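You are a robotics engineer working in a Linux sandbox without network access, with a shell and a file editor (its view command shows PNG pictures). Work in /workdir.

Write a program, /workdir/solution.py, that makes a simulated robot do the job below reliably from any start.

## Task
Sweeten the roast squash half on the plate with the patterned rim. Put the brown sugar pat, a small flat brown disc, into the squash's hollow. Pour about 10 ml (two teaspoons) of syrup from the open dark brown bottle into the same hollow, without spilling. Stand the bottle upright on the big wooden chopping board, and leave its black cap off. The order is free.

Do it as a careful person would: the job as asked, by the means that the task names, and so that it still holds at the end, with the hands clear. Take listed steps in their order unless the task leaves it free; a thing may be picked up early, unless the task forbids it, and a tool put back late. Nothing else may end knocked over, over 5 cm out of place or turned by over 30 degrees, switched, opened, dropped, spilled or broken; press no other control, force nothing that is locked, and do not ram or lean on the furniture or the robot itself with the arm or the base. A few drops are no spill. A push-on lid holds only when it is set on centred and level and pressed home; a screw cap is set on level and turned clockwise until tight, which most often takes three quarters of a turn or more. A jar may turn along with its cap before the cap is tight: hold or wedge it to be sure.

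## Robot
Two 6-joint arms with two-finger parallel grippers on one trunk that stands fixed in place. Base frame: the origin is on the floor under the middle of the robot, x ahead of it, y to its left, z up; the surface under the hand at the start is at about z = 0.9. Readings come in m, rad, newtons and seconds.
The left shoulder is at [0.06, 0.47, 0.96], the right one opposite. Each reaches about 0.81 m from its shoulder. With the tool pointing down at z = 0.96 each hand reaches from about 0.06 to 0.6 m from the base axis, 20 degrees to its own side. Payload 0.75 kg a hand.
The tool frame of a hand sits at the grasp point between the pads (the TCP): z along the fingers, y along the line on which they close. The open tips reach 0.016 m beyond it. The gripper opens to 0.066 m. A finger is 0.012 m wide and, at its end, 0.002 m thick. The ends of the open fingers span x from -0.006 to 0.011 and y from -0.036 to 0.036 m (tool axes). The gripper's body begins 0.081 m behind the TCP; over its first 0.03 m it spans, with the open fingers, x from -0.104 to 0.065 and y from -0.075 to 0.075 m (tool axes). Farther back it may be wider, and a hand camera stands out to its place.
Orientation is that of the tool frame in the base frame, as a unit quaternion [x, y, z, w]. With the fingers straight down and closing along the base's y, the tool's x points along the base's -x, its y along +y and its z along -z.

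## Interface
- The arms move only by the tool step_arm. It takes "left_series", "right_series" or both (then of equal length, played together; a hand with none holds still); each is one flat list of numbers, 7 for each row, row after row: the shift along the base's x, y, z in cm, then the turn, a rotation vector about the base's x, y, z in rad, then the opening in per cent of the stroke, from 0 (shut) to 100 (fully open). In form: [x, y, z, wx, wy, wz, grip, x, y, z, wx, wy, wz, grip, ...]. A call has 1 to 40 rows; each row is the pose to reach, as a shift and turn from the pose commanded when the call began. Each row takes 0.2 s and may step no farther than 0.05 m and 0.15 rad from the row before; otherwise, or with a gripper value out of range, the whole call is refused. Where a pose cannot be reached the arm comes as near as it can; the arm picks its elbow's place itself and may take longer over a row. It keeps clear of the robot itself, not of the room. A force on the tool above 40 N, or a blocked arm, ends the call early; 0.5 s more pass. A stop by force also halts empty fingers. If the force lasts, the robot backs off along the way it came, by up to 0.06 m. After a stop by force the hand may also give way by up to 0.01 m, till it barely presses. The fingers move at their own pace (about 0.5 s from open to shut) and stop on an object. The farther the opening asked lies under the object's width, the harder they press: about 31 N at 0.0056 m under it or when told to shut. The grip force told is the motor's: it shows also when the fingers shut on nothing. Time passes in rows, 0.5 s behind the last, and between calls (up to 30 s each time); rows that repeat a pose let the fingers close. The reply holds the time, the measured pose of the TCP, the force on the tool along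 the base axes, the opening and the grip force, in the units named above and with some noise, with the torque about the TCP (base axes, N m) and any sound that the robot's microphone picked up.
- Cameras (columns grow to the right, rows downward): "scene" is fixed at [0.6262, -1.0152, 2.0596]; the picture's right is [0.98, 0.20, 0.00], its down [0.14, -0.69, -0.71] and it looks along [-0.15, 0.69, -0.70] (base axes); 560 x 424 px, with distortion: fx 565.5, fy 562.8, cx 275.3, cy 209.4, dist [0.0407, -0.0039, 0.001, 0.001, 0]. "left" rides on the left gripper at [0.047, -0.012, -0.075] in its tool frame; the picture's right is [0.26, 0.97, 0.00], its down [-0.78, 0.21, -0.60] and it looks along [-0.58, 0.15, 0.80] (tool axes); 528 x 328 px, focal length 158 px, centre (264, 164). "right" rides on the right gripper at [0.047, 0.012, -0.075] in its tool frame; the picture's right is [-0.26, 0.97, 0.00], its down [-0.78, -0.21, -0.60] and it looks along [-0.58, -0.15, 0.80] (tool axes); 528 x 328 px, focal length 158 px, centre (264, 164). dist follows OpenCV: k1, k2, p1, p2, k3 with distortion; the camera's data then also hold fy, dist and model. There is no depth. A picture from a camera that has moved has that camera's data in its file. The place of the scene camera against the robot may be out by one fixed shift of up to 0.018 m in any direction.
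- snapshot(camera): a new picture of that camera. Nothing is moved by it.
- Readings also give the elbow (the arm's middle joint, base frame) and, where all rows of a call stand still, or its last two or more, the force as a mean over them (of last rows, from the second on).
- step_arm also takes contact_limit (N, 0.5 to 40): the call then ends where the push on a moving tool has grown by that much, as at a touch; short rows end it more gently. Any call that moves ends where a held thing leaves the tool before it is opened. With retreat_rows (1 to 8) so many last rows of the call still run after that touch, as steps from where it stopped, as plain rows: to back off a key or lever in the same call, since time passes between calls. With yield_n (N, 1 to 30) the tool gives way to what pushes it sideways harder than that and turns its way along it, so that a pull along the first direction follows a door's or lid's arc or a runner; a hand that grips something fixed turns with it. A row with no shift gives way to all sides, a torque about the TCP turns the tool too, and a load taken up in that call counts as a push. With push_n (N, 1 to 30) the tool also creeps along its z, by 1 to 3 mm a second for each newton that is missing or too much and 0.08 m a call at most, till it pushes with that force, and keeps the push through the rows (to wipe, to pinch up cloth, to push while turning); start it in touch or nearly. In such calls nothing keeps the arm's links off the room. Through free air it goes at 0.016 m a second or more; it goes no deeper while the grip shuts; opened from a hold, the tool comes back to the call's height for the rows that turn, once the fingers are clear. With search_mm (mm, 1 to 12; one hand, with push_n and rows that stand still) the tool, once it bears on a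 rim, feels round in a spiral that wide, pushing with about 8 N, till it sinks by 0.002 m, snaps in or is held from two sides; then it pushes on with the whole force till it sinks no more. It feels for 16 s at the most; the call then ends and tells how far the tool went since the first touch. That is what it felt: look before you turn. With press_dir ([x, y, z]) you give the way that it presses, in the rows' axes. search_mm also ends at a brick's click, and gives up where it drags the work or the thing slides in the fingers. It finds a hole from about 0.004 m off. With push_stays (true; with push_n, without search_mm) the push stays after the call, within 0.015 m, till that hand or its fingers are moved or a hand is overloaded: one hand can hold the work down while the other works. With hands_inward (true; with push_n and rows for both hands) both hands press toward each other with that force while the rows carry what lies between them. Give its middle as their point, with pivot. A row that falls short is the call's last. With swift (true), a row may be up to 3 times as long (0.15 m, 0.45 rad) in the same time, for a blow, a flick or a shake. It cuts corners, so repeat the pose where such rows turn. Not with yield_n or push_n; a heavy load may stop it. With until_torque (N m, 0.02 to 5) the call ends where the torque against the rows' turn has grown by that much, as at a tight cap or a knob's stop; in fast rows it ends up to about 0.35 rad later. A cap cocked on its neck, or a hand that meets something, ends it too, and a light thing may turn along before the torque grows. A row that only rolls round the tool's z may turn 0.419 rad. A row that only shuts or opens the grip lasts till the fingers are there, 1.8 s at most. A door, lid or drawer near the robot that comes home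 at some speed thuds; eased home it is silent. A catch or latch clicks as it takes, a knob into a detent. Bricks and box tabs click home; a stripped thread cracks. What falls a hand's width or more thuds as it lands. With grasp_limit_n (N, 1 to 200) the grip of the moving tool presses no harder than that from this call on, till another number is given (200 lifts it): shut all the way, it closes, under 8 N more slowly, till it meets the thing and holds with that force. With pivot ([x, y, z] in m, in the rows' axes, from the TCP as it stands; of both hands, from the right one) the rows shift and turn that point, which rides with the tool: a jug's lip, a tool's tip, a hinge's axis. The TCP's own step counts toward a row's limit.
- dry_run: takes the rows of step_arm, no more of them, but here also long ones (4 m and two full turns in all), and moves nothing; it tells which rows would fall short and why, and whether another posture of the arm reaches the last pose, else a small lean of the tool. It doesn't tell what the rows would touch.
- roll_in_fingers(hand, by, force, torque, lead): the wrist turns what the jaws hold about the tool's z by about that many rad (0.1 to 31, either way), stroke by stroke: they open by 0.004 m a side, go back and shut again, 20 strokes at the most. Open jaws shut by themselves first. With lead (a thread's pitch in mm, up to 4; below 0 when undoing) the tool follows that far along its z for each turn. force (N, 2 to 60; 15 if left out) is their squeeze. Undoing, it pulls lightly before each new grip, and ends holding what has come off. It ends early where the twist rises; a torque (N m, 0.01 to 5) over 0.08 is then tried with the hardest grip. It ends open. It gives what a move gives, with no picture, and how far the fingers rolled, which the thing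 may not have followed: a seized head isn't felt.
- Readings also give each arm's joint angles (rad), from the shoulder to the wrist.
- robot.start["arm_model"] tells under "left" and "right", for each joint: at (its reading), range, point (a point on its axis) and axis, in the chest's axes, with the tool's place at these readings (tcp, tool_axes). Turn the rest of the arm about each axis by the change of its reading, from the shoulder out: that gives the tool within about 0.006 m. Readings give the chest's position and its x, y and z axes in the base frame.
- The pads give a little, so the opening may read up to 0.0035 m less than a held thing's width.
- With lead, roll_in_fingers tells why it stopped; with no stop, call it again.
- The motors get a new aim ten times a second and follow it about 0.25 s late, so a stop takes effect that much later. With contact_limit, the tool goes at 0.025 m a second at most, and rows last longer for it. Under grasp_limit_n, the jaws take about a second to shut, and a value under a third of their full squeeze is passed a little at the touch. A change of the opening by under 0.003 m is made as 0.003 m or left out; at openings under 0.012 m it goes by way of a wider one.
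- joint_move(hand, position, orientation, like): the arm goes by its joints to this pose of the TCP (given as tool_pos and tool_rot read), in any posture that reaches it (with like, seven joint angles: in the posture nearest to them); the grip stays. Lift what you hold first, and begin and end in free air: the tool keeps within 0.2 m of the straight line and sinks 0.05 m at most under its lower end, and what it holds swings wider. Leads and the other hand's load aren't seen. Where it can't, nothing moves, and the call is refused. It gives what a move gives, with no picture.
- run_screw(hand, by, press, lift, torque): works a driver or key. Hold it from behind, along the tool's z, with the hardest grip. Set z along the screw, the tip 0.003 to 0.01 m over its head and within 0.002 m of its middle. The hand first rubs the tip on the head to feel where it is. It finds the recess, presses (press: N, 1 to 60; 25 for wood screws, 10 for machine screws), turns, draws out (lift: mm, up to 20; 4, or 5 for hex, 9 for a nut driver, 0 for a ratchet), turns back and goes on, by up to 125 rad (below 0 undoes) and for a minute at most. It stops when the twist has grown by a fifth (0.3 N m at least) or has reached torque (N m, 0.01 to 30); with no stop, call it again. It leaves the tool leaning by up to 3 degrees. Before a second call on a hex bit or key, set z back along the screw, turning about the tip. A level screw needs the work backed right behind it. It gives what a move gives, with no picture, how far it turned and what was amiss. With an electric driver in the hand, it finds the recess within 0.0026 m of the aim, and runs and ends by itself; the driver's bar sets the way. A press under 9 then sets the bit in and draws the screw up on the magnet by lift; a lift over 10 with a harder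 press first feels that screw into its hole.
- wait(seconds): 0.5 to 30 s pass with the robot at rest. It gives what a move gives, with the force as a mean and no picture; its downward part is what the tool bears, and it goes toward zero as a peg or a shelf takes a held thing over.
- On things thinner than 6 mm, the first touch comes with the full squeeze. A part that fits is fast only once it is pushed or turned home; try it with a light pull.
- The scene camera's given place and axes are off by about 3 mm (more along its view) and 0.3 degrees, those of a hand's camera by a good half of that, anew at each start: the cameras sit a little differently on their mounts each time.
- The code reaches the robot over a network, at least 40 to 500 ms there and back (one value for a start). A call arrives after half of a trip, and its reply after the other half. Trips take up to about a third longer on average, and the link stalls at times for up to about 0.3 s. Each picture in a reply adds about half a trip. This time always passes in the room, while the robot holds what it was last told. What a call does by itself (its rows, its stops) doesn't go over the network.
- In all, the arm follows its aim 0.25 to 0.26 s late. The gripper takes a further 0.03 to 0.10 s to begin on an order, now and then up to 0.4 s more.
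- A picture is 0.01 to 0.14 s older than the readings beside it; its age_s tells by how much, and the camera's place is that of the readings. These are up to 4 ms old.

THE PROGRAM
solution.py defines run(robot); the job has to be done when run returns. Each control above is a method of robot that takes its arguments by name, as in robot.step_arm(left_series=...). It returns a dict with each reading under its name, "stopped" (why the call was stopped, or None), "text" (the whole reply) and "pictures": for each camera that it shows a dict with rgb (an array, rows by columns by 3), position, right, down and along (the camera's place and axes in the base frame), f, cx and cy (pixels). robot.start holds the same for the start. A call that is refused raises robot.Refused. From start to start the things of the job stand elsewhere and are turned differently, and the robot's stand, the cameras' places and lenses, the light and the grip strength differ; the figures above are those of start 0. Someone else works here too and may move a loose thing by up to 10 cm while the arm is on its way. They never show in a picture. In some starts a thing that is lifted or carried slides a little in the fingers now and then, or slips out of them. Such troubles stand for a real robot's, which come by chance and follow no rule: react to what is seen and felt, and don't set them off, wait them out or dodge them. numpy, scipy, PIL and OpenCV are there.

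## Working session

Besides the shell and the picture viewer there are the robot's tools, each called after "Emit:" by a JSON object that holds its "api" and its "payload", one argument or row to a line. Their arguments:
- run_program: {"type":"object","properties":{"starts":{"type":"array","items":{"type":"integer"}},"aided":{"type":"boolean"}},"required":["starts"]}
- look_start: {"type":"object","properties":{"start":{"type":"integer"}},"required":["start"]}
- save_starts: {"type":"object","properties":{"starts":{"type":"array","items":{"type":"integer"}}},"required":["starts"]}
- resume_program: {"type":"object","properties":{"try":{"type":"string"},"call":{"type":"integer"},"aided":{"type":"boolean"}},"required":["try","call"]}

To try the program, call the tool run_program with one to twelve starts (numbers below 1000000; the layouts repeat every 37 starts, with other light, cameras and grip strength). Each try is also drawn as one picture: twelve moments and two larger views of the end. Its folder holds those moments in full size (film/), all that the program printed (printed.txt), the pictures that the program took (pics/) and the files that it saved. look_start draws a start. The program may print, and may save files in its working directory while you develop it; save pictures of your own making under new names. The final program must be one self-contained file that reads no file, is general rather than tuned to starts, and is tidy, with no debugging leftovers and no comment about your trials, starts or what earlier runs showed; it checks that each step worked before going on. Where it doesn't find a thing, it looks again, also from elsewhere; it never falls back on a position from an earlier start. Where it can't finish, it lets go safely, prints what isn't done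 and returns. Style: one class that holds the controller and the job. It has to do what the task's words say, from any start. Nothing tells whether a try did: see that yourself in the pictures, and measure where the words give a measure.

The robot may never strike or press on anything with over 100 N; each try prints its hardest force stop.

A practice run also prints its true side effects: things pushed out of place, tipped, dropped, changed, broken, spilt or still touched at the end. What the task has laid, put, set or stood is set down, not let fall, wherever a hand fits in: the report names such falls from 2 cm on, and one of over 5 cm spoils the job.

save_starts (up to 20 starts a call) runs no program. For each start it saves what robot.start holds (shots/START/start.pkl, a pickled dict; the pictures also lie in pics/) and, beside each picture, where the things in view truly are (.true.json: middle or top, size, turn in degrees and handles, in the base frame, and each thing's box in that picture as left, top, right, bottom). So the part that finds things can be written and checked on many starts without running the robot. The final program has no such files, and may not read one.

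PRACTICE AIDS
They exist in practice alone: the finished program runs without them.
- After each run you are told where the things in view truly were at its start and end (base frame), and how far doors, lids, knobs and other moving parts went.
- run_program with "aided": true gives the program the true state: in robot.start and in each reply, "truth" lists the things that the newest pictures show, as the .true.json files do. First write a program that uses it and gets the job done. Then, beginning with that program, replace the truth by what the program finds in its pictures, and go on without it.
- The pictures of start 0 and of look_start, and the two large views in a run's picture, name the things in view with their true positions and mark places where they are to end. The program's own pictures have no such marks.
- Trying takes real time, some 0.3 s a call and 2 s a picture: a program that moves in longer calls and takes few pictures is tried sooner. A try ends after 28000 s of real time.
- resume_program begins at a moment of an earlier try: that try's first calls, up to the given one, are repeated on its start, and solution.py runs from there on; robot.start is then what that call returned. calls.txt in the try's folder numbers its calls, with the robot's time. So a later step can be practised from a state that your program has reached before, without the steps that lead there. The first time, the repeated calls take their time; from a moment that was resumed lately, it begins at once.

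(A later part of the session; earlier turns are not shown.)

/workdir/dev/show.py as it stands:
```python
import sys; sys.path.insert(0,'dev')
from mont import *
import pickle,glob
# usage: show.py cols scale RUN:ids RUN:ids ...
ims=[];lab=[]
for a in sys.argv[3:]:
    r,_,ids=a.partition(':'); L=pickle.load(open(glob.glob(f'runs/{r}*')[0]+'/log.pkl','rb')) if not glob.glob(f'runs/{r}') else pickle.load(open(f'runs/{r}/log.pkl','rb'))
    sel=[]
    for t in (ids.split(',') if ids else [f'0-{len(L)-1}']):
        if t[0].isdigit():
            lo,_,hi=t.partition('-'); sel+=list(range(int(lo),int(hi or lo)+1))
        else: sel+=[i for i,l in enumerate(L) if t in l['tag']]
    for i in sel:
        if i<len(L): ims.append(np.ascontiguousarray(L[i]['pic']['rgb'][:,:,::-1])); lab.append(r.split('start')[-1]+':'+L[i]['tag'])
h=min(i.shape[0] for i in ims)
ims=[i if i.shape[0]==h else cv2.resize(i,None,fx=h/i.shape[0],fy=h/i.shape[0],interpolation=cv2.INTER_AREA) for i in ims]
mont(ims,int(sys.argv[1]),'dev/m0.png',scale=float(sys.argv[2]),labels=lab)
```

```bash
cd /workdir && sed -n 195,312p dev/core.py; cat dev/mont.py dev/vis.py | head -80; cat dev/pool2.py dev/b1.py
```

```text
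        if view.dist is not None:
            k1, k2, p1, p2, k3 = view.dist
            x, y = flat[..., 0], flat[..., 1]
            r = np.minimum(x * x + y * y, 2)
            gain = 1 + r * (k1 + r * (k2 + r * k3))
            flat = np.stack([x * gain + 2 * p1 * x * y + p2 * (r + 2 * x * x),
                             y * gain + p1 * (r + 2 * y * y) + 2 * p2 * x * y], -1)
        return flat * view.focal + view.centre

    @staticmethod
    def sample(image, pixels, smooth=True):
        """Image values at an array of pixels (rows by columns by 2); zero outside."""
        pixels = np.clip(pixels, -10, 2000).astype(np.float32)
        mode = cv2.INTER_LINEAR if smooth else cv2.INTER_NEAREST
        return np.concatenate([cv2.remap(image, pixels[i:i + 30000], None, mode) for i in range(0, len(pixels), 30000)])

    @staticmethod
    def blur(image, sigma):
        return cv2.GaussianBlur(image, (0, 0), sigma)

    @staticmethod
    def grid(centre, spans, step):
        ticks = [np.arange(-round(span / step), round(span / step) + 1) * step for span in spans]
        return centre + np.stack(np.meshgrid(*ticks), -1).reshape(-1, 3)

    # ------------------------------------------------------------------ fitting outlines to pictures
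    # An outline is a set of points on a thing's edges, each with the normal of the plane through the eye and the
    # edge. The normal points to the brighter side.

    def edge_pixels(self, view, outline):
        points, normals = outline
        return self.project(view, points), self.unit(normals @ view.axes[:2].T)

    def contrast(self, view, shade, outline, gap):
        """For each of many outlines: how much brighter the picture is on the side that should be, point by point."""
        pixels, across = self.edge_pixels(view, outline)
        sides = [pixels + gap * across, pixels - gap * across]
        bright, dark = (self.sample(shade, side) for side in sides)
        seen = self.sample(view.clear, sides[0], False) & self.sample(view.clear, sides[1], False)
        return (bright - dark) / (bright + dark + 20) * seen, seen

    def nearest_edges(self, view, shade, outline, reach):
        """Where each point's edge really lies, within reach pixels; and whether there is one."""
        pixels, across = self.edge_pixels(view, outline)
        steps = np.arange(-reach - 1.5, reach + 1.6, 0.5)
        lines = pixels[:, None] + steps[:, None] * across[:, None]
        values = self.sample(self.blur(shade, 0.5 + reach / 10), lines)
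        rise, steps = values[:, 4:] - values[:, :-4], steps[2:-2]
        best = np.argmax((rise * np.exp(-0.3 * (steps / reach) ** 2))[:, 1:-1], 1) + 1
        a, b, c = (rise[np.arange(len(best)), best + k] for k in (-1, 0, 1))
        offset = steps[best] + 0.5 * np.clip(0.5 * (a - c) / np.minimum(a - 2 * b + c, -1e-6), -1, 1)
        seen = self.sample(view.clear, lines, False).all(1)
        return pixels + offset[:, None] * across, across, seen, seen & (b > 10)

    def align(self, view, shade, model, spread, reaches):
        """Find the numbers, near zero by the given spread, for which model(numbers) lies on the picture's edges.

        Returns them with the share of the visible points that have an edge, and the number of such points."""
        spread = np.array(spread)
        numbers = np.zeros(len(spread))
        for reach in reaches:
            targets, across, seen, found = self.nearest_edges(view, shade, model(numbers), reach)

            def misses(trial):
                return ((self.project(view, model(trial)[0]) - targets) * across).sum(1)

            for _ in range(4):
                miss = misses(numbers)
                slopes = np.column_stack([(misses(numbers + 0.01 * step) - miss) / 0.01 for step in np.diag(spread)])
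                weighted = slopes.T * found / (1 + (3 * miss / reach) ** 2) / reach
                numbers = numbers - spread * np.linalg.solve(weighted @ slopes + np.eye(len(spread)),
                                                             weighted @ miss + numbers / spread)
        slack = np.maximum(0.0009 * view.focal[0] / np.linalg.norm(model(numbers)[0] - view.eye, axis=1), 1)
        hits = np.sum(found & (np.abs(misses(numbers)) < slack))
        return numbers, hits / max(seen.sum(), 1), hits

    def fit_round(self, view, shade, outline_of, foot, axis, shift, tilt, reaches):
        """Fit a round thing's place and axis, trusting the guess by shift (m) and tilt (rad)."""
        first = self.unit(np.cross(axis, view.axes[0] + 0.3 * view.axes[2]))
        sideways = np.array([first, np.cross(axis, first)])

        def placed(numbers):
            return foot + numbers[:3], self.unit(axis + numbers[3:] @ sideways)

        numbers, share, hits = self.align(view, shade, lambda n: outline_of(view.eye, *placed(n)),
                                          np.r_[np.ones(3) * shift, tilt, tilt], reaches)
        foot, axis = placed(numbers)
        return SimpleNamespace(foot=foot, axis=axis, share=share, hits=hits)

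    def circle_outline(self, eye, centre, axis, radius, count, sign):
        """A circle that is brighter outside (sign 1) or inside (sign -1)."""
        first = self.unit(np.cross(axis, [1.0, 0, 0]))
        angles = np.arange(count)[:, None] * 2 * np.pi / count
        radial = np.cos(angles) * first + np.sin(angles) * np.cross(axis, first)
        points = centre[..., None, :] + radius * radial
        return points, sign * np.cross(points - eye, np.cross(axis, radial))

    def plate_outline(self, eye, foot, axis, count=120):
        rings = [self.circle_outline(eye, foot + height * axis, axis, radius, count, sign)
                 for (radius, height), sign in zip(PLATE_BAND, (-1, 1))]
        return tuple(np.concatenate(part, -2) for part in zip(*rings))

    def bottle_outline(self, eye, foot, axis, count=16):
        """The label's lower and upper border, the mouth's rim, and both flanks of the dark glass."""
        arc = np.linspace(-0.85, 0.85, count)
        flank = np.r_[np.linspace(0.007, 0.023, count // 3), np.linspace(0.09, 0.146, count)]
        heights = np.r_[np.repeat(LABEL, count), np.full(count // 2, BOTTLE_HEIGHT), flank, flank]
        round_by = np.r_[arc, arc, arc[::2], np.ones(len(flank)), -np.ones(len(flank))]
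        ring = np.r_[np.ones(count), -np.ones(count), np.ones(count // 2), np.zeros(2 * len(flank))]
        radii = np.interp(heights, *BOTTLE_PROFILE.T)
        slopes = (np.interp(heights + 0.002, *BOTTLE_PROFILE.T) - np.interp(heights - 0.002, *BOTTLE_PROFILE.T)) / 0.004
        to_eye = eye - foot
        above = (to_eye @ axis)[..., None]
        distance = np.linalg.norm(to_eye - above * axis, axis=-1, keepdims=True) + 1e-6
        front = ((to_eye - above * axis) / distance)[..., None, :]
        angles = round_by * np.arccos(np.clip((radii + slopes * (above - heights)) / distance, -1, 1))
        angles = angles + np.pi * ((heights == BOTTLE_HEIGHT) & (above > BOTTLE_HEIGHT))
        radial = np.cos(angles)[..., None] * front + np.sin(angles)[..., None] * np.cross(axis, front)
import sys,cv2,numpy as np
def mont(files,cols,out,scale=1,labels=None):
    ims=[cv2.imread(f) if isinstance(f,str) else f for f in files]
    h=max(i.shape[0] for i in ims);w=max(i.shape[1] for i in ims)
    rows=(len(ims)+cols-1)//cols
    M=np.zeros((rows*h,cols*w,3),np.uint8)
    for k,i in enumerate(ims):
        i=i.copy()
        if labels: cv2.putText(i,str(labels[k]),(5,18),0,0.6,(0,255,255),2)
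        M[k//cols*h:k//cols*h+i.shape[0],k%cols*w:k%cols*w+i.shape[1]]=i
    if scale!=1: M=cv2.resize(M,None,fx=scale,fy=scale,interpolation=cv2.INTER_CUBIC if scale>1 else cv2.INTER_AREA)
    cv2.imwrite(out,M)
import numpy as np, cv2, pickle, json
from scipy.spatial.transform import Rotation as Rot
from scipy.optimize import least_squares
MC={'left':np.array([0.047,-0.0124,-0.0755]),'right':np.array([0.047,0.0124,-0.0755])}
MR={'left':np.array([[0.2555,0.9668,0],[-0.7763,0.205,-0.596],[-0.5762,0.1525,0.803]]),'right':np.array([[-0.2555,0.9668,0],[-0.7763,-0.205,-0.596],[-0.5762,-0.1525,0.803]])}
def cam(pic):
    c=dict(pic); R=np.array([pic['right'],pic['down'],pic['along']]); u,_,v=np.linalg.svd(R); c['R']=u@v; c['C']=np.array(pic['position']); return c
def proj(c,P):
    q=(np.asarray(P)-c['C'])@c['R'].T; z=np.maximum(q[...,2],1e-3); x=q[...,0]/z; y=q[...,1]/z
    if c.get('dist') is not None:
        k1,k2,p1,p2,k3=c['dist']; r=x*x+y*y; g=1+r*(k1+r*(k2+r*k3))
        x,y=x*g+2*p1*x*y+p2*(r+2*x*x),y*g+p1*(r+2*y*y)+2*p2*x*y
    return np.stack([c['f']*x+c['cx']-0.5,c.get('fy',c['f'])*y+c['cy']-0.5],-1)
def samp(im,uv):
    uv=np.asarray(uv,np.float32); sh=uv.shape[:-1]; uv=uv.reshape(sh[0],-1,2)
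    o=cv2.remap(im,uv[...,0],uv[...,1],cv2.INTER_LINEAR,borderMode=cv2.BORDER_REPLICATE); return o.reshape(sh+im.shape[2:])
def fmask(h,shape=(328,528)):
    m=np.zeros(shape,np.uint8)
    for P in [[(0,100),(75,116),(214,110),(215,130),(95,328),(0,328)],[(308,152),(315,138),(430,195),(490,205),(528,240),(528,328),(345,328)]]:
        P=np.array(P); 
        if h=='right': P[:,0]=527-P[:,0]
        cv2.fillPoly(m,[P],1)
    return cv2.dilate(m,np.ones((11,11)))
def moved(c,x,piv):
    Q=Rot.from_rotvec(x[3:6]).as_matrix(); d=dict(c); d['C']=piv+Q@(c['C']-piv)+x[:3]; d['R']=c['R']@Q.T; return d
def tool(c,h):
    Q=c['R'].T@MR[h]; return c['C']-Q@MC[h],Q
def search(F,uv,n,pol,reach):
    s=np.arange(-reach-1,reach+1.01,0.5); v=samp(F,uv[:,None]+s[None,:,None]*n[:,None])
    g=(v[:,4:]-v[:,:-4])*pol[:,None]; g=np.where(pol[:,None]==0,abs(v[:,4:]-v[:,:-4]),g); s=s[2:-2]
    k=np.clip(np.argmax(g*np.exp(-0.3*(s/reach)**2),1),1,len(s)-2); i=np.arange(len(k))
    a,b,c=g[i,k-1],g[i,k],g[i,k+1]; d=np.clip(0.5*(a-c)/np.minimum(a-2*b+c,-1e-6),-1,1)
    return s[k]+0.5*d,b
def circ(o,r,n=120):
    a=np.arange(n)*2*np.pi/n; return np.asarray(o)+r*np.c_[np.cos(a),np.sin(a),0*a]
def normals(uv,uv2):
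    t=np.roll(uv,-1,0)-np.roll(uv,1,0); n=np.c_[t[:,1],-t[:,0]]; n/=np.linalg.norm(n,axis=1)[:,None]+1e-9
    return n*np.sign(((uv2-uv)*n).sum(1))[:,None]
def ok(uv,mask):
    h,w=mask.shape; i=(uv[:,0]>3)&(uv[:,0]<w-4)&(uv[:,1]>3)&(uv[:,1]<h-4)
    return i&(mask[np.clip(uv[:,1],0,h-1).astype(int),np.clip(uv[:,0],0,w-1).astype(int)]==0)
def draw(rgb,pts,k=3):
    im=cv2.resize(rgb[:,:,::-1],None,fx=k,fy=k,interpolation=cv2.INTER_CUBIC)
    for P,col in pts:
        for u,v in P:
            if abs(u)<3000 and abs(v)<3000: cv2.circle(im,(int(round((u+0.5)*k-0.5)),int(round((v+0.5)*k-0.5))),1,col,-1)
    return im
from off import *
from scipy.optimize import least_squares
J,s,T=job(0)
def views(run,ids):
    L=pickle.load(open(f'runs/{run}_start0/log.pkl','rb')); V=[]
    for i in ids:
        J.lean['right']=np.zeros(3)
        v=logview(J,L[i]); p=J.find_plate(v,np.array([0.41,-0.1,0.9]),0.03)
        if p is None: print('no plate',i); continue
        v.eye=v.eye-p; v.tcp=v.tcp-p; V.append(v); print(run,i,(p*1e3).round(1),np.degrees(J.lean['right']).round(2),(v.eye*1e3).round(0))
    return V
ims=[]
for run,x0 in(('007',[0,0,0.026,0.028]),('008',[0.002,0,0.02,0.0225])):
    V=views(run,[0,1,2,3,4,5,6]); x=np.array(x0,float)
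    for reach in(5,3,2,2):
        E=[]
        for v in V:
            c=J.blur(v.rgb,0.5); F=(c[...,1]-c[...,2])*3
            o=J.circle_outline(v.eye,x[:3],UP,x[3],60,1); E.append(J.nearest_edges(v,F,o,reach))
        def res(x):
            return np.concatenate([((J.project(v,J.circle_outline(v.eye,x[:3],UP,x[3],60,1)[0])-e[0])*e[1]).sum(1)*e[3] for v,e in zip(V,E)])
        x=least_squares(res,x,loss='cauchy',f_scale=0.7,x_scale=0.001).x
    print(run,(x*1e3).round(2),np.std(res(x)))
    for v,e in zip(V,E):
        uv=J.project(v,J.circle_outline(v.eye,x[:3],UP,x[3],60,1)[0])
        ims.append(crop(draw((255*(v.rgb/255)**0.7).astype(np.uint8),[(uv,(0,255,0)),(e[0][e[3]],(0,0,255))],4),uv,4,190))
mont(ims,4,'dev/m0.png')
from off import *
J,s,T=job(0)
for h in('left','right'):
    m=s['arm_model'][h]; print(h,{k:v for k,v in m.items() if k!='joints'} if isinstance(m,dict) else '')
    for j in (m['joints'] if isinstance(m,dict) and 'joints' in m else []): print('  ',j)
ims=[];lab=[]
for i in range(20):
    J,s,T=job(i); v=J.view('scene',s['pictures']['scene'])
    g=J.grid(np.array([0.72,0.42,0.938]),(0.36,0.45,0),0.0025).reshape(361,289,3)
    im=J.sample(v.rgb,J.project(v,g)).astype(np.uint8)[::-1,:,::-1].copy()
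    b=T.get('butcher block board')
    ims.append(im); lab.append(f"{i} {b and b['yaw']}")
    if i in(3,5,6,11,12,13,15): print(i,b['centre'],[(n,t['centre'],t.get('size')) for n,t in T.items() if 'mill' in n or 'card' in n or 'sign' in n])
mont(ims,5,'dev/m0.png',labels=lab)
```

```bash
cd /workdir && python3 - <<'E'
import json
d=json.load(open('shots/3/pics/000_scene.true.json'))
for t in d['things']: print(t)
E
ls runs/011_start3 runs/011_start3/film; cat runs/011_start3/printed.txt | head -60
```

```text
{'name': 'brown sugar pat', 'centre': [0.259, -0.376, 0.905], 'size': [0.021, 0.018, 0.009], 'yaw': -138.0, 'tilt': 0, 'foot_top_z': [0.9, 0.909], 'box': [148, 369, 157, 378]}
{'name': 'squash', 'top': [0.41, -0.15, 0.919], 'size': [0.032, 0.032], 'yaw': -90.0}
{'name': 'maple syrup bottle', 'centre': [0.378, 0.108, 0.975], 'size': [0.056, 0.056, 0.15], 'yaw': 90.0, 'tilt': 0, 'foot_top_z': [0.9, 1.05], 'box': [208, 171, 230, 217]}
{'name': 'roast squash half', 'centre': [0.406, -0.157, 0.927], 'size': [0.105, 0.101, 0.04], 'yaw': -90.0, 'tilt': 0, 'foot_top_z': [0.907, 0.947], 'box': [204, 259, 245, 297]}
{'name': 'butcher block board', 'centre': [0.782, 0.398, 0.919], 'size': [0.61, 0.456, 0.038], 'yaw': 85.0, 'tilt': 0, 'foot_top_z': [0.9, 0.938], 'box': [271, 88, 428, 213]}
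{'name': 'patterned plate', 'centre': [0.41, -0.15, 0.913], 'size': [0.306, 0.306, 0.026], 'yaw': -90.0, 'tilt': 0, 'foot_top_z': [0.9, 0.926], 'box': [165, 232, 287, 336]}
{'name': 'syrup bottle cap', 'centre': [0.45, 0.2, 0.909], 'size': [0.034, 0.034, 0.018], 'yaw': -90.0, 'tilt': 0, 'foot_top_z': [0.9, 0.917], 'box': [240, 181, 250, 192]}
{'name': 'sign card', 'centre': [0.595, 0.271, 0.938], 'size': [0.26, 0.086, 0.0], 'yaw': 84.0, 'tilt': 0, 'foot_top_z': [0.938, 0.938], 'box': [274, 137, 305, 192]}
runs/011_start3:
calls.txt
film
film.png
log.pkl
pics
printed.txt
solution.py

runs/011_start3/film:
00_0s.png
01_4s.png
02_16s.png
03_22s.png
04_27s.png
05_38s.png
06_47s.png
07_58s.png
08_64s.png
09_69s.png
10_74s.png
11_74s.png
plate [ 0.4142 -0.1503  0.9004] [1.2959 2.202  0.    ]
[7.7] pat 0 [ 0.259 -0.376  0.9  ] 0.0
[9.0] pat 1 [ 0.259 -0.376  0.9  ] 0.0
[10.1] pat 2 [ 0.259 -0.376  0.9  ] 0.0
[12.8] down [-0.      0.      0.0015 -0.0024  0.0168] [0. 0. 0. 0. 0.] [-4.2, -1.1, 1.5]
[16.2] shut 0.0168 5.0
[18.7] up 0.0168 5.2
True {'name': 'brown sugar pat', 'centre': [0.259, -0.376, 0.972], 'size': [0.021, 0.018, 0.009], 'yaw': -138.0, 'tilt': 1, 'foot_top_z': [0.967, 0.977]}
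[23.2] plate [ 0.4065 -0.1457  0.8997]
[23.2] lay [ 0.4065 -0.1457  0.9187] [-0.0035  0.0043 -0.0003]
[25.6] plate None
[25.6] lay [ 0.4065 -0.1457  0.9187] [0. 0. 0.]
[29.8] plate None
[29.8] lay [ 0.4065 -0.1457  0.9187] [0. 0. 0.]
{'name': 'brown sugar pat', 'centre': [0.405, -0.15, 0.923], 'size': [0.021, 0.018, 0.009], 'yaw': -120.0, 'tilt': 0, 'foot_top_z': [0.919, 0.928]} {'name': 'squash', 'top': [0.407, -0.15, 0.919], 'size': [0.032, 0.032], 'yaw': -89.0}
[46.5] bottle 0 [0.3866 0.1154 0.8913] [-0.0067 -0.0038  0.0104] 0.0071 [ 1.5548 -2.258   0.    ]
[48.8] bottle 1 [0.3898 0.1122 0.8944] [-0.0024  0.0011 -0.004 ] 0.0009 [ 0.9113 -2.2998  0.    ]
[52.2] bottle 2 [0.3867 0.1118 0.8964] [ 0.0038  0.0002 -0.0029] 0.0029 [ 1.3035 -2.7203  0.    ]
[54.2] bottle 3 [0.3863 0.1115 0.8964] [ 0.0011 -0.001  -0.0005] 0.0001 [ 1.5802 -2.4233  0.    ]
[56.2] bottle 4 [0.3848 0.1115 0.8967] [ 0.0015 -0.0002 -0.    ] 0.001 [ 1.538  -3.1825  0.    ]
[60.2] held 0.5467 41 [0.0468 0.0012 0.0192] [-0.8703 -0.007  -0.4924]
True namespace(foot=array([0.0468, 0.0012, 0.0192]), axis=array([-0.8703, -0.007 , -0.4924]))
[63.7] plate [ 0.4083 -0.1467  0.9041]
pitch 18.999999999999982
50 {'name': 'maple syrup bottle', 'centre': [0.467, -0.134, 1.031], 'size': [0.056, 0.056, 0.15], 'yaw': 74.0, 'tilt': 50, 'foot_top_z': [0.953, 1.11]} [0.953, 0.813, 0.0, 0.913, -0.049, 0.188, -0.815]
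60 {'name': 'maple syrup bottle', 'centre': [0.471, -0.137, 1.031], 'size': [0.056, 0.056, 0.15], 'yaw': 76.0, 'tilt': 60, 'foot_top_z': [0.959, 1.102]} [0.948, 0.838, 0.0, 0.867, -0.04, 0.192, -1.03]
70 {'name': 'maple syrup bottle', 'centre': [0.478, -0.135, 1.029], 'size': [0.056, 0.056, 0.15], 'yaw': 79.0, 'tilt': 70, 'foot_top_z': [0.967, 1.092]} [0.939, 0.855, 0.0, 0.829, -0.059, 0.222, -1.213]
76 {'name': 'maple syrup bottle', 'centre': [0.48, -0.136, 1.026], 'size': [0.056, 0.056, 0.15], 'yaw': 83.0, 'tilt': 76, 'foot_top_z': [0.971, 1.082]} [0.937, 0.869, 0.0, 0.806, -0.054, 0.223, -1.342]
```

```bash
cd /workdir && python3 dev/show.py 4 0.9 011_start3:0-15 && sed -n 312,350p dev/core.py
```

```text
        radial = np.cos(angles)[..., None] * front + np.sin(angles)[..., None] * np.cross(axis, front)
        points = foot[..., None, :] + heights[:, None] * axis + radii[:, None] * radial
        planes = np.cross(points - eye, np.cross(axis, radial))
        planes *= (np.sign(planes @ axis) * ring)[..., None]
        return points, np.where(ring[:, None] == 0, radial - slopes[:, None] * axis, planes)

    # ------------------------------------------------------------------ finding things

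    def calibrate_lens(self, view):
        """Measure how a hand's camera sits on its mount, from the edges of the open fingers."""
        points, normals = [], []
        for side in (-1, 1):
            for (start, end), count in zip((FINGER_EDGES + [0, STROKE / 2, 0]) * [1, side, 1], (12, 6, 12)):
                normal = np.cross(start - LENS_PLACE[view.name], end - start)
                normal *= np.sign(normal @ (start - [0.003, side * (STROKE / 2 + 0.004), 0]))
                points += list(np.linspace(start, end, count))
                normals += [normal] * count
        points, normals = np.array(points), np.array(normals) @ view.tool.T
        whole = SimpleNamespace(**{**vars(view), "clear": np.ones_like(view.clear)})
        shift, share, _ = self.align(whole, view.rgb.max(2), lambda n: (view.tcp + (points - n) @ view.tool.T, normals),
                                     [0.002] * 3, (8, 5, 3, 2))
        if share > 0.6:
            self.lens_shift[view.name] = self.lens_shift[view.name] + shift
        return share > 0.6

    def level_view(self, view, found):
        """A thing known to stand upright tells how the hand truly leans: correct the view and the thing's place."""
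        error = np.cross(found.axis, UP)
        self.lean[view.name] = self.lean[view.name] + error
        self.tip_view(view, error)
        found.foot = view.tcp + self.turn(error) @ (found.foot - view.tcp)
        found.axis = UP

    def find_plate(self, view, near, span):
        """The middle of the plate's foot, or None."""
        shade = view.rgb.min(2)
        scale = view.focal[0] / np.linalg.norm(near - view.eye)
        feet = self.grid(near, (span, span, 0), 0.008)
        score, _ = self.contrast(view, self.blur(shade, 0.004 * scale), self.plate_outline(view.eye, feet, UP, 36),
```

View /workdir/dev/m0.png

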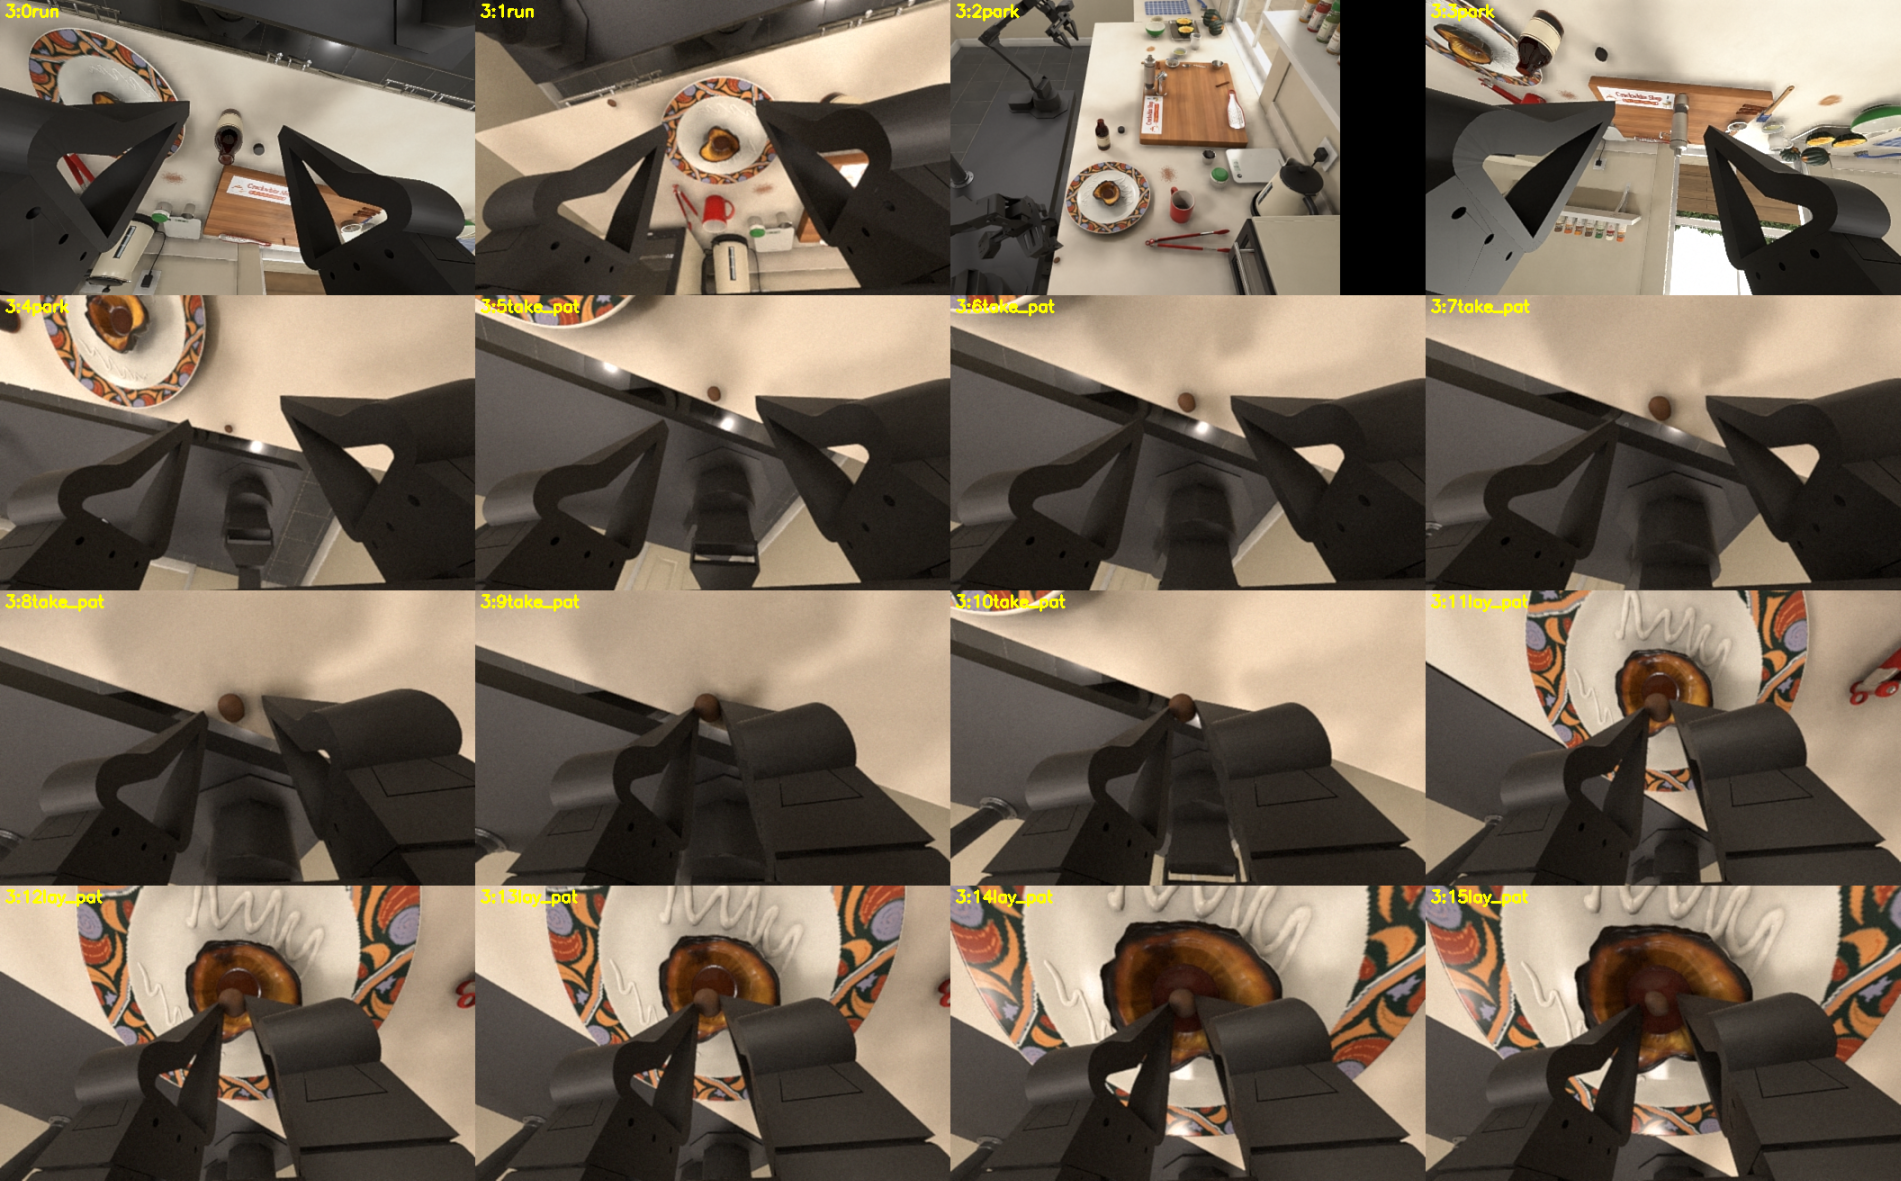

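```bash
cd /workdir && python3 dev/show.py 4 0.9 011_start3:ref,t50,t60,t70,t76 011_start13:ref,t60,t76 006_start0:20,30,36 && cat runs/011_start13/printed.txt | tail -8; cat dev/exp2.py dev/exp1.py
```

```text
[53.0] held 0.7067 53 [ 0.0452 -0.0001  0.0196] [-0.8759  0.0012 -0.4824]
True namespace(foot=array([ 0.0452, -0.0001,  0.0196]), axis=array([-0.8759,  0.0012, -0.4824]))
[56.0] plate [ 0.4152 -0.0547  0.9008]
pitch 32.0
50 {'name': 'maple syrup bottle', 'centre': [0.461, -0.021, 1.022], 'size': [0.056, 0.056, 0.15], 'yaw': 142.0, 'tilt': 52, 'foot_top_z': [0.945, 1.098]} [0.848, 0.449, 0.0, 1.415, -0.009, 0.278, -0.997]
60 {'name': 'maple syrup bottle', 'centre': [0.468, -0.027, 1.014], 'size': [0.056, 0.056, 0.15], 'yaw': 130.0, 'tilt': 62, 'foot_top_z': [0.946, 1.083]} [0.843, 0.489, 0.0, 1.374, -0.01, 0.264, -1.225]
70 {'name': 'maple syrup bottle', 'centre': [0.475, -0.029, 1.004], 'size': [0.056, 0.056, 0.15], 'yaw': 118.0, 'tilt': 72, 'foot_top_z': [0.946, 1.062]} [0.834, 0.525, 0.0, 1.333, -0.007, 0.271, -1.454]
76 {'name': 'maple syrup bottle', 'centre': [0.48, -0.035, 1.002], 'size': [0.056, 0.056, 0.15], 'yaw': 111.0, 'tilt': 79, 'foot_top_z': [0.952, 1.053]} [0.834, 0.553, 0.0, 1.286, 0.012, 0.283, -1.611]
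def run(robot):
    e=Debug(robot); e.grip['left']=0.0
    sq=np.array([0.405,-0.0935,0.919])
    try:
        P=e.command['left']
        e.play('left',e.path('left',P,P+[0,0,0.04,0,-25*DEG],0.05,0.25))
        P=e.command['left']
        e.play('left',e.path('left',P,np.r_[0.40,0.22,1.08,P[3:]],0.08,0.25))
        v=e.outward('right',sq); s=np.cross(UP,v)
        for k,(a,b,c,p) in enumerate([(-0.058,0,0.066,32),(-0.02,0,0.06,55),(0.0,0,0.06,75),(0.0,0.035,0.06,60),(0.0,-0.035,0.06,60),(-0.085,0,0.055,20),(0.03,0,0.07,85)]):
            e.move('right',np.r_[sq+a*v+b*s+c*UP,p*DEG,165*DEG],0.08,tries=1); e.tag=f'v{k}'; e.look('right')
    finally: e.save()
def run(robot):
    e=Debug(robot)
    sq=np.array(e.truth('squash')['top']); b=np.array(e.truth('maple syrup bottle')['centre']); b[2]=0.9
    try:
        for h in SHOULDER: e.calibrate_lens(e.view(h,robot.start['pictures'][h]))
        e.swing('left',np.r_[0.27,0.33,1.15,45*DEG,0])
        print(e.take_bottle(b),e.state['left_gripper_width'],e.state['left_grasp_force'],e.truth('maple syrup bottle')); print(e.held)
        print(e.find_held_bottle(e.look('left')),e.held)
        e.move('left',e.pose('left')+[0,0,0.08,0,0],0.08)
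        print(e.find_held_bottle(e.look('left')),e.held,e.truth('maple syrup bottle'))
        v=e.outward('right',sq)
        e.swing('right',np.r_[sq-0.12*v+0.15*UP,40*DEG,165*DEG])
        e.move('right',np.r_[sq-0.058*v+0.066*UP,32*DEG,165*DEG]); e.tag='ref'; e.look('right')
        off=np.zeros(3)
        def pose(roll,hi=0):
            P=np.r_[sq,20*DEG,roll]
            for i in range(5):
                R=e.axes('left',P); ax=R@e.held.axis; dn=e.unit(-UP+ax[2]*ax); f=R@e.held.foot
                lip=f+0.15*ax+0.012*dn; low=(f+0.028*dn)[2]
                P[:3]=sq-lip+off; P[2]=max(0.978-lip[2],0.945-low)+hi+off[2]
            return P,np.degrees(np.arccos(ax[2])),lip
        def actual():
            t=e.truth('maple syrup bottle'); return t
        P,_,_=pose(45*DEG); e.move('left',P+[0.03,0.03,0.02,0,-15*DEG],0.1)
        for r in [50,60,70,80,85,88]:
            P,t,lip=pose(r*DEG); e.move('left',P,0.05,tries=2)
            if r in(60,80):
                e.tag=f'r{r}'; e.look('right')
                T=actual(); q=e.pose('left'); c=q[:3]+e.axes('left',q)@(e.held.foot+0.075*e.held.axis); off=c-np.array(T['centre'])
        for r in np.arange(90,100.1,1):
            P,t,lip=pose(r*DEG); C=e.command['left']+P-pose((r-(2 if r==90 else 1))*DEG)[0]; e.play('left',[C])
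            for k in range(2):
                e.tag=f'r{r}_{k}'; e.look('right'); T=actual()
                print(r,round(t,1),e.state['t'],T['tilt'],T['centre'],T['foot_top_z'],e.pose('left')[3:]/DEG,e.truth('squash'))
                if k==0: e.state=robot.wait(seconds=1)
        e.tag='s'; e.look('scene')
        e.play('left',[e.command['left']+[0,0,0.002*k,0,-3*DEG*k] for k in range(1,7)]); e.tag='end'; e.look('right')
        e.state=robot.wait(seconds=3); e.look('right'); e.look('scene')
    finally: e.save()
```

View /workdir/dev/m0.png

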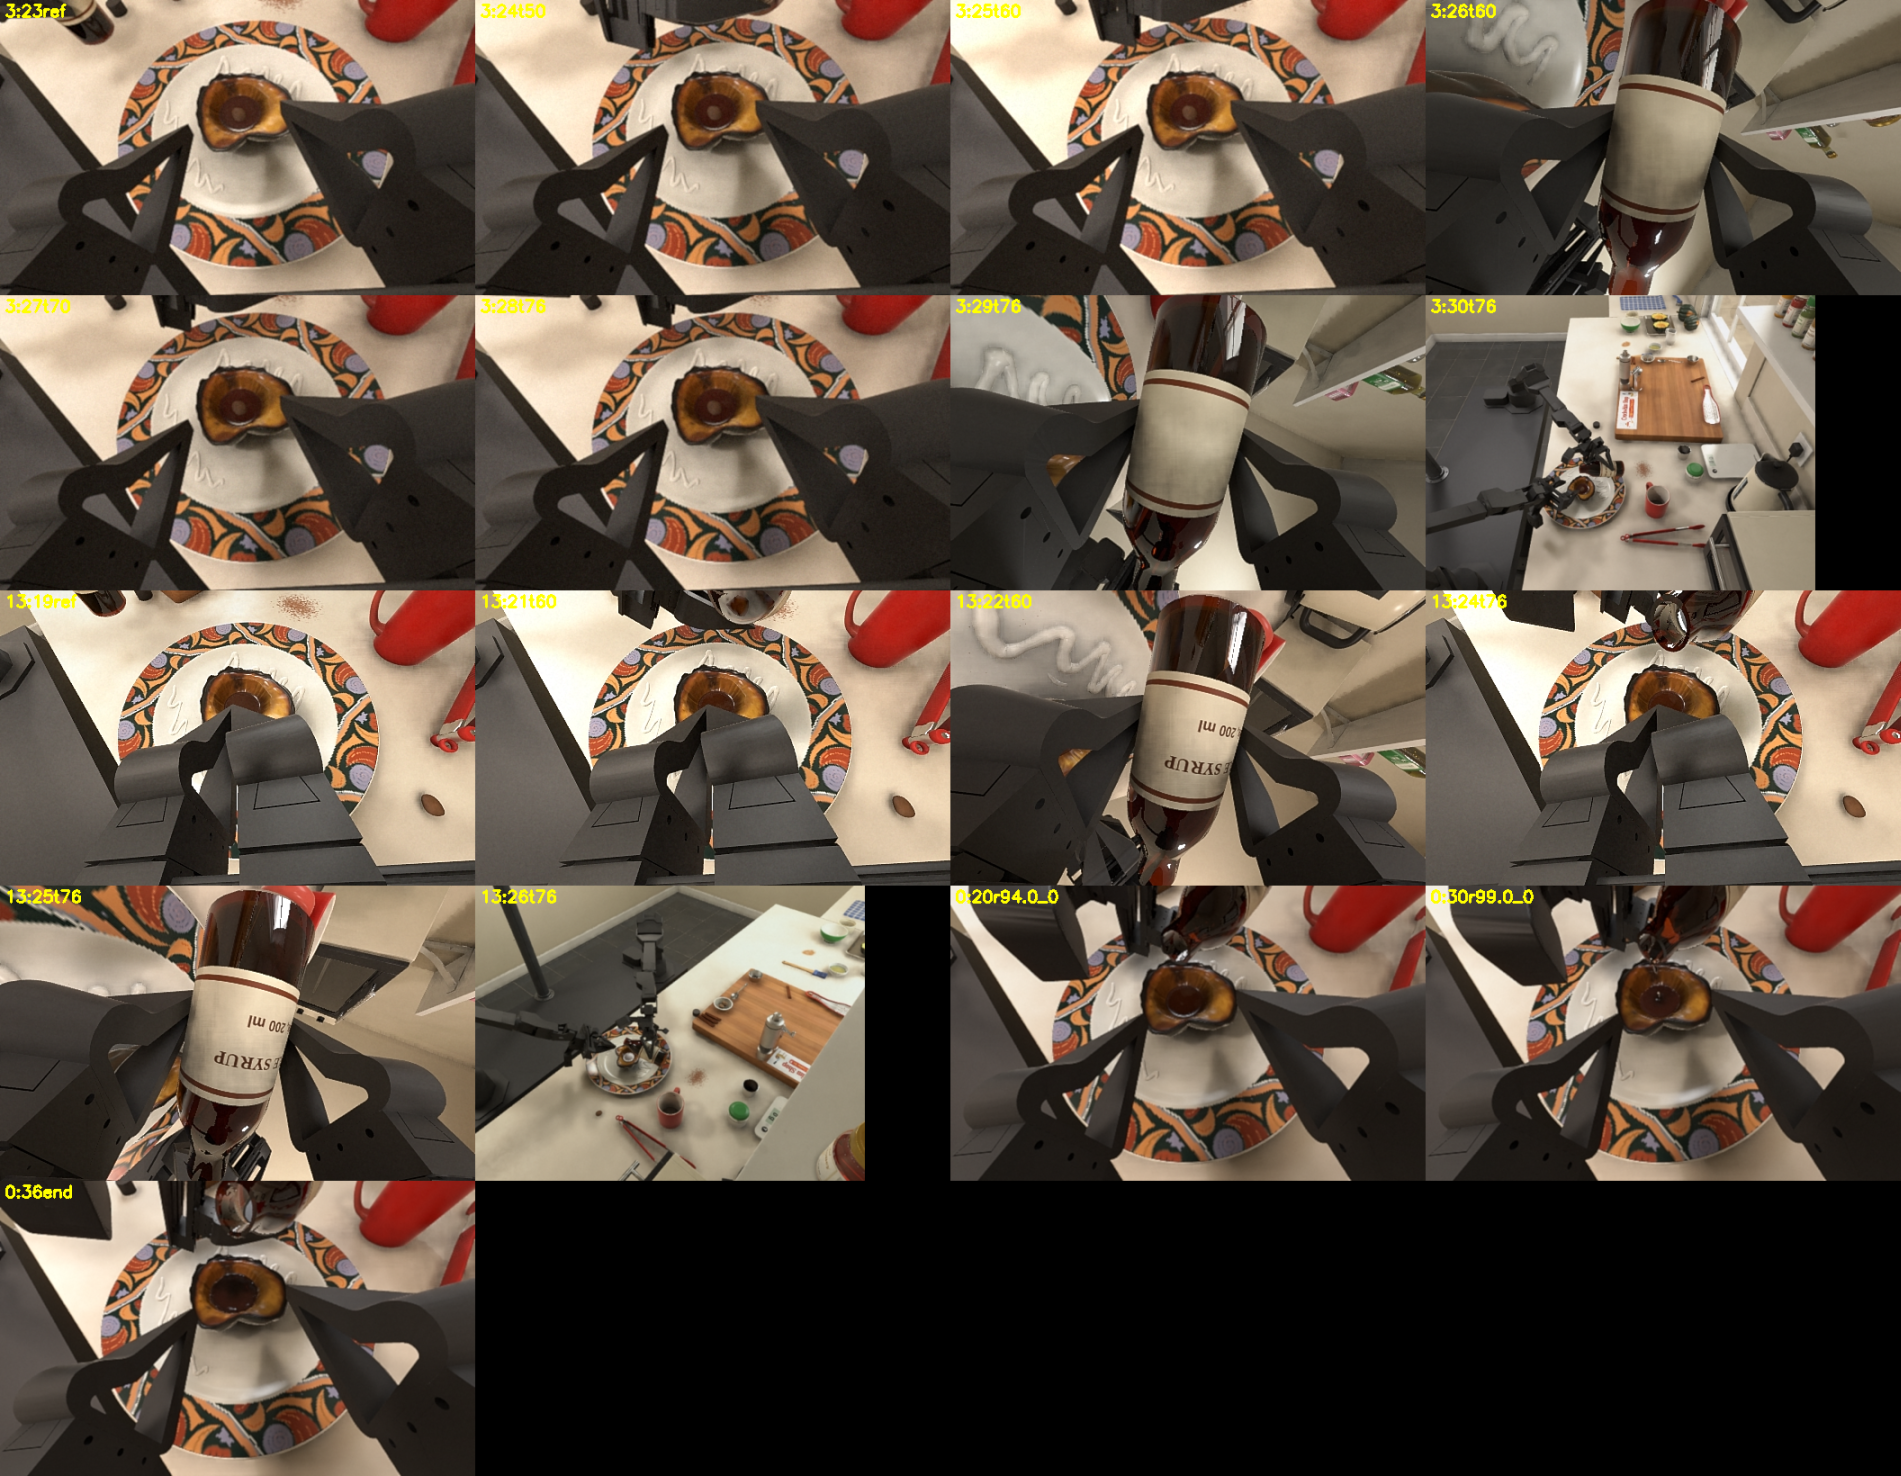

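```bash
cd /workdir && cat dev/zoom.py; cat runs/006_start0/printed.txt | cut -c1-110 | tail -24; python3 dev/zoom.py 006_start0 16-35 220,35,100,105,3.8,5 0.6
```

```text
import sys; sys.path.insert(0,'dev')
from mont import *
import pickle
L=pickle.load(open(sys.argv[1]+'/log.pkl','rb'))
ids=[int(i) for i in sys.argv[2].split(',')]; x,y,w,h,k,cols=[float(v) for v in sys.argv[3].split(',')]; x,y,w,h=map(int,(x,y,w,h)); g=float(sys.argv[4]) if len(sys.argv)>4 else 0.7
mont([cv2.resize((255*(L[i]['pic']['rgb'][y:y+h,x:x+w,::-1]/255.)**g).astype(np.uint8),None,fx=k,fy=k,interpolation=cv2.INTER_CUBIC) for i in ids],int(cols),'dev/m0.png',labels=[L[i]['tag'] for i in ids])
False namespace(foot=array([0.0628, 0.    , 0.0174]), axis=array([-0.9396, -0.0034, -0.3422]))
False namespace(foot=array([0.0628, 0.    , 0.0174]), axis=array([-0.9396, -0.0034, -0.3422])) {'name': 'maple
90.0 83.5 44.2 81 [0.482, -0.078, 0.982] [0.942, 1.021] [20.1485 90.336 ] {'name': 'squash', 'top': [0.41, -0.
90.0 83.5 45.9 81 [0.482, -0.079, 0.982] [0.942, 1.022] [20.0168 90.1922] {'name': 'squash', 'top': [0.41, -0.
91.0 84.4 46.9 82 [0.482, -0.079, 0.982] [0.944, 1.021] [19.8934 91.3489] {'name': 'squash', 'top': [0.41, -0.
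91.0 84.4 48.7 82 [0.482, -0.08, 0.983] [0.944, 1.021] [19.9432 91.1869] {'name': 'squash', 'top': [0.41, -0.1
92.0 85.2 49.6 83 [0.482, -0.08, 0.984] [0.947, 1.022] [19.699  92.2395] {'name': 'squash', 'top': [0.41, -0.1
92.0 85.2 51.3 83 [0.482, -0.081, 0.985] [0.947, 1.022] [19.699  92.2369] {'name': 'squash', 'top': [0.41, -0.
93.0 86.1 52.2 84 [0.482, -0.08, 0.984] [0.948, 1.02] [19.7518 93.0963] {'name': 'squash', 'top': [0.41, -0.1,
93.0 86.1 54.0 84 [0.482, -0.081, 0.985] [0.948, 1.021] [19.6449 93.161 ] {'name': 'squash', 'top': [0.41, -0.
94.0 87.0 54.9 85 [0.483, -0.081, 0.984] [0.949, 1.019] [19.8474 94.0685] {'name': 'squash', 'top': [0.41, -0.
94.0 87.0 56.6 85 [0.483, -0.081, 0.984] [0.95, 1.019] [19.8474 94.062 ] {'name': 'squash', 'top': [0.41, -0.1
95.0 87.9 57.5 85 [0.483, -0.081, 0.984] [0.95, 1.018] [19.8809 94.8597] {'name': 'squash', 'top': [0.41, -0.1
95.0 87.9 59.2 85 [0.482, -0.081, 0.984] [0.95, 1.018] [19.8809 94.8526] {'name': 'squash', 'top': [0.41, -0.1
96.0 88.8 60.1 86 [0.482, -0.082, 0.986] [0.953, 1.019] [20.0119 95.9882] {'name': 'squash', 'top': [0.41, -0.
96.0 88.8 61.9 86 [0.482, -0.082, 0.986] [0.953, 1.019] [20.0119 95.9833] {'name': 'squash', 'top': [0.41, -0.
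97.0 89.6 62.8 87 [0.482, -0.083, 0.986] [0.954, 1.018] [20.1114 97.0382] {'name': 'squash', 'top': [0.41, -0.
97.0 89.6 64.5 87 [0.482, -0.083, 0.987] [0.955, 1.02] [20.0242 96.9972] {'name': 'squash', 'top': [0.41, -0.1
98.0 90.5 65.5 88 [0.482, -0.083, 0.987] [0.955, 1.019] [20.3765 97.8032] {'name': 'squash', 'top': [0.41, -0.
98.0 90.5 67.2 88 [0.482, -0.084, 0.987] [0.956, 1.019] [20.1744 97.903 ] {'name': 'squash', 'top': [0.41, -0.
99.0 91.4 68.1 89 [0.482, -0.084, 0.988] [0.958, 1.019] [19.999 98.946] {'name': 'squash', 'top': [0.41, -0.1,
99.0 91.4 69.9 89 [0.482, -0.085, 0.989] [0.959, 1.019] [19.9316 99.184 ] {'name': 'squash', 'top': [0.41, -0.
100.0 92.3 70.8 90 [0.482, -0.085, 0.989] [0.959, 1.018] [ 20.2305 100.1419] {'name': 'squash', 'top': [0.41, 
100.0 92.3 72.6 90 [0.482, -0.085, 0.989] [0.96, 1.019] [ 20.1934 100.1975] {'name': 'squash', 'top': [0.41, -Traceback (most recent call last):
  File "/workdir/dev/zoom.py", line 4, in <module>
    L=pickle.load(open(sys.argv[1]+'/log.pkl','rb'))
                  ~~~~^^^^^^^^^^^^^^^^^^^^^^^^^^^^^
FileNotFoundError: [Errno 2] No such file or directory: '006_start0/log.pkl'
```

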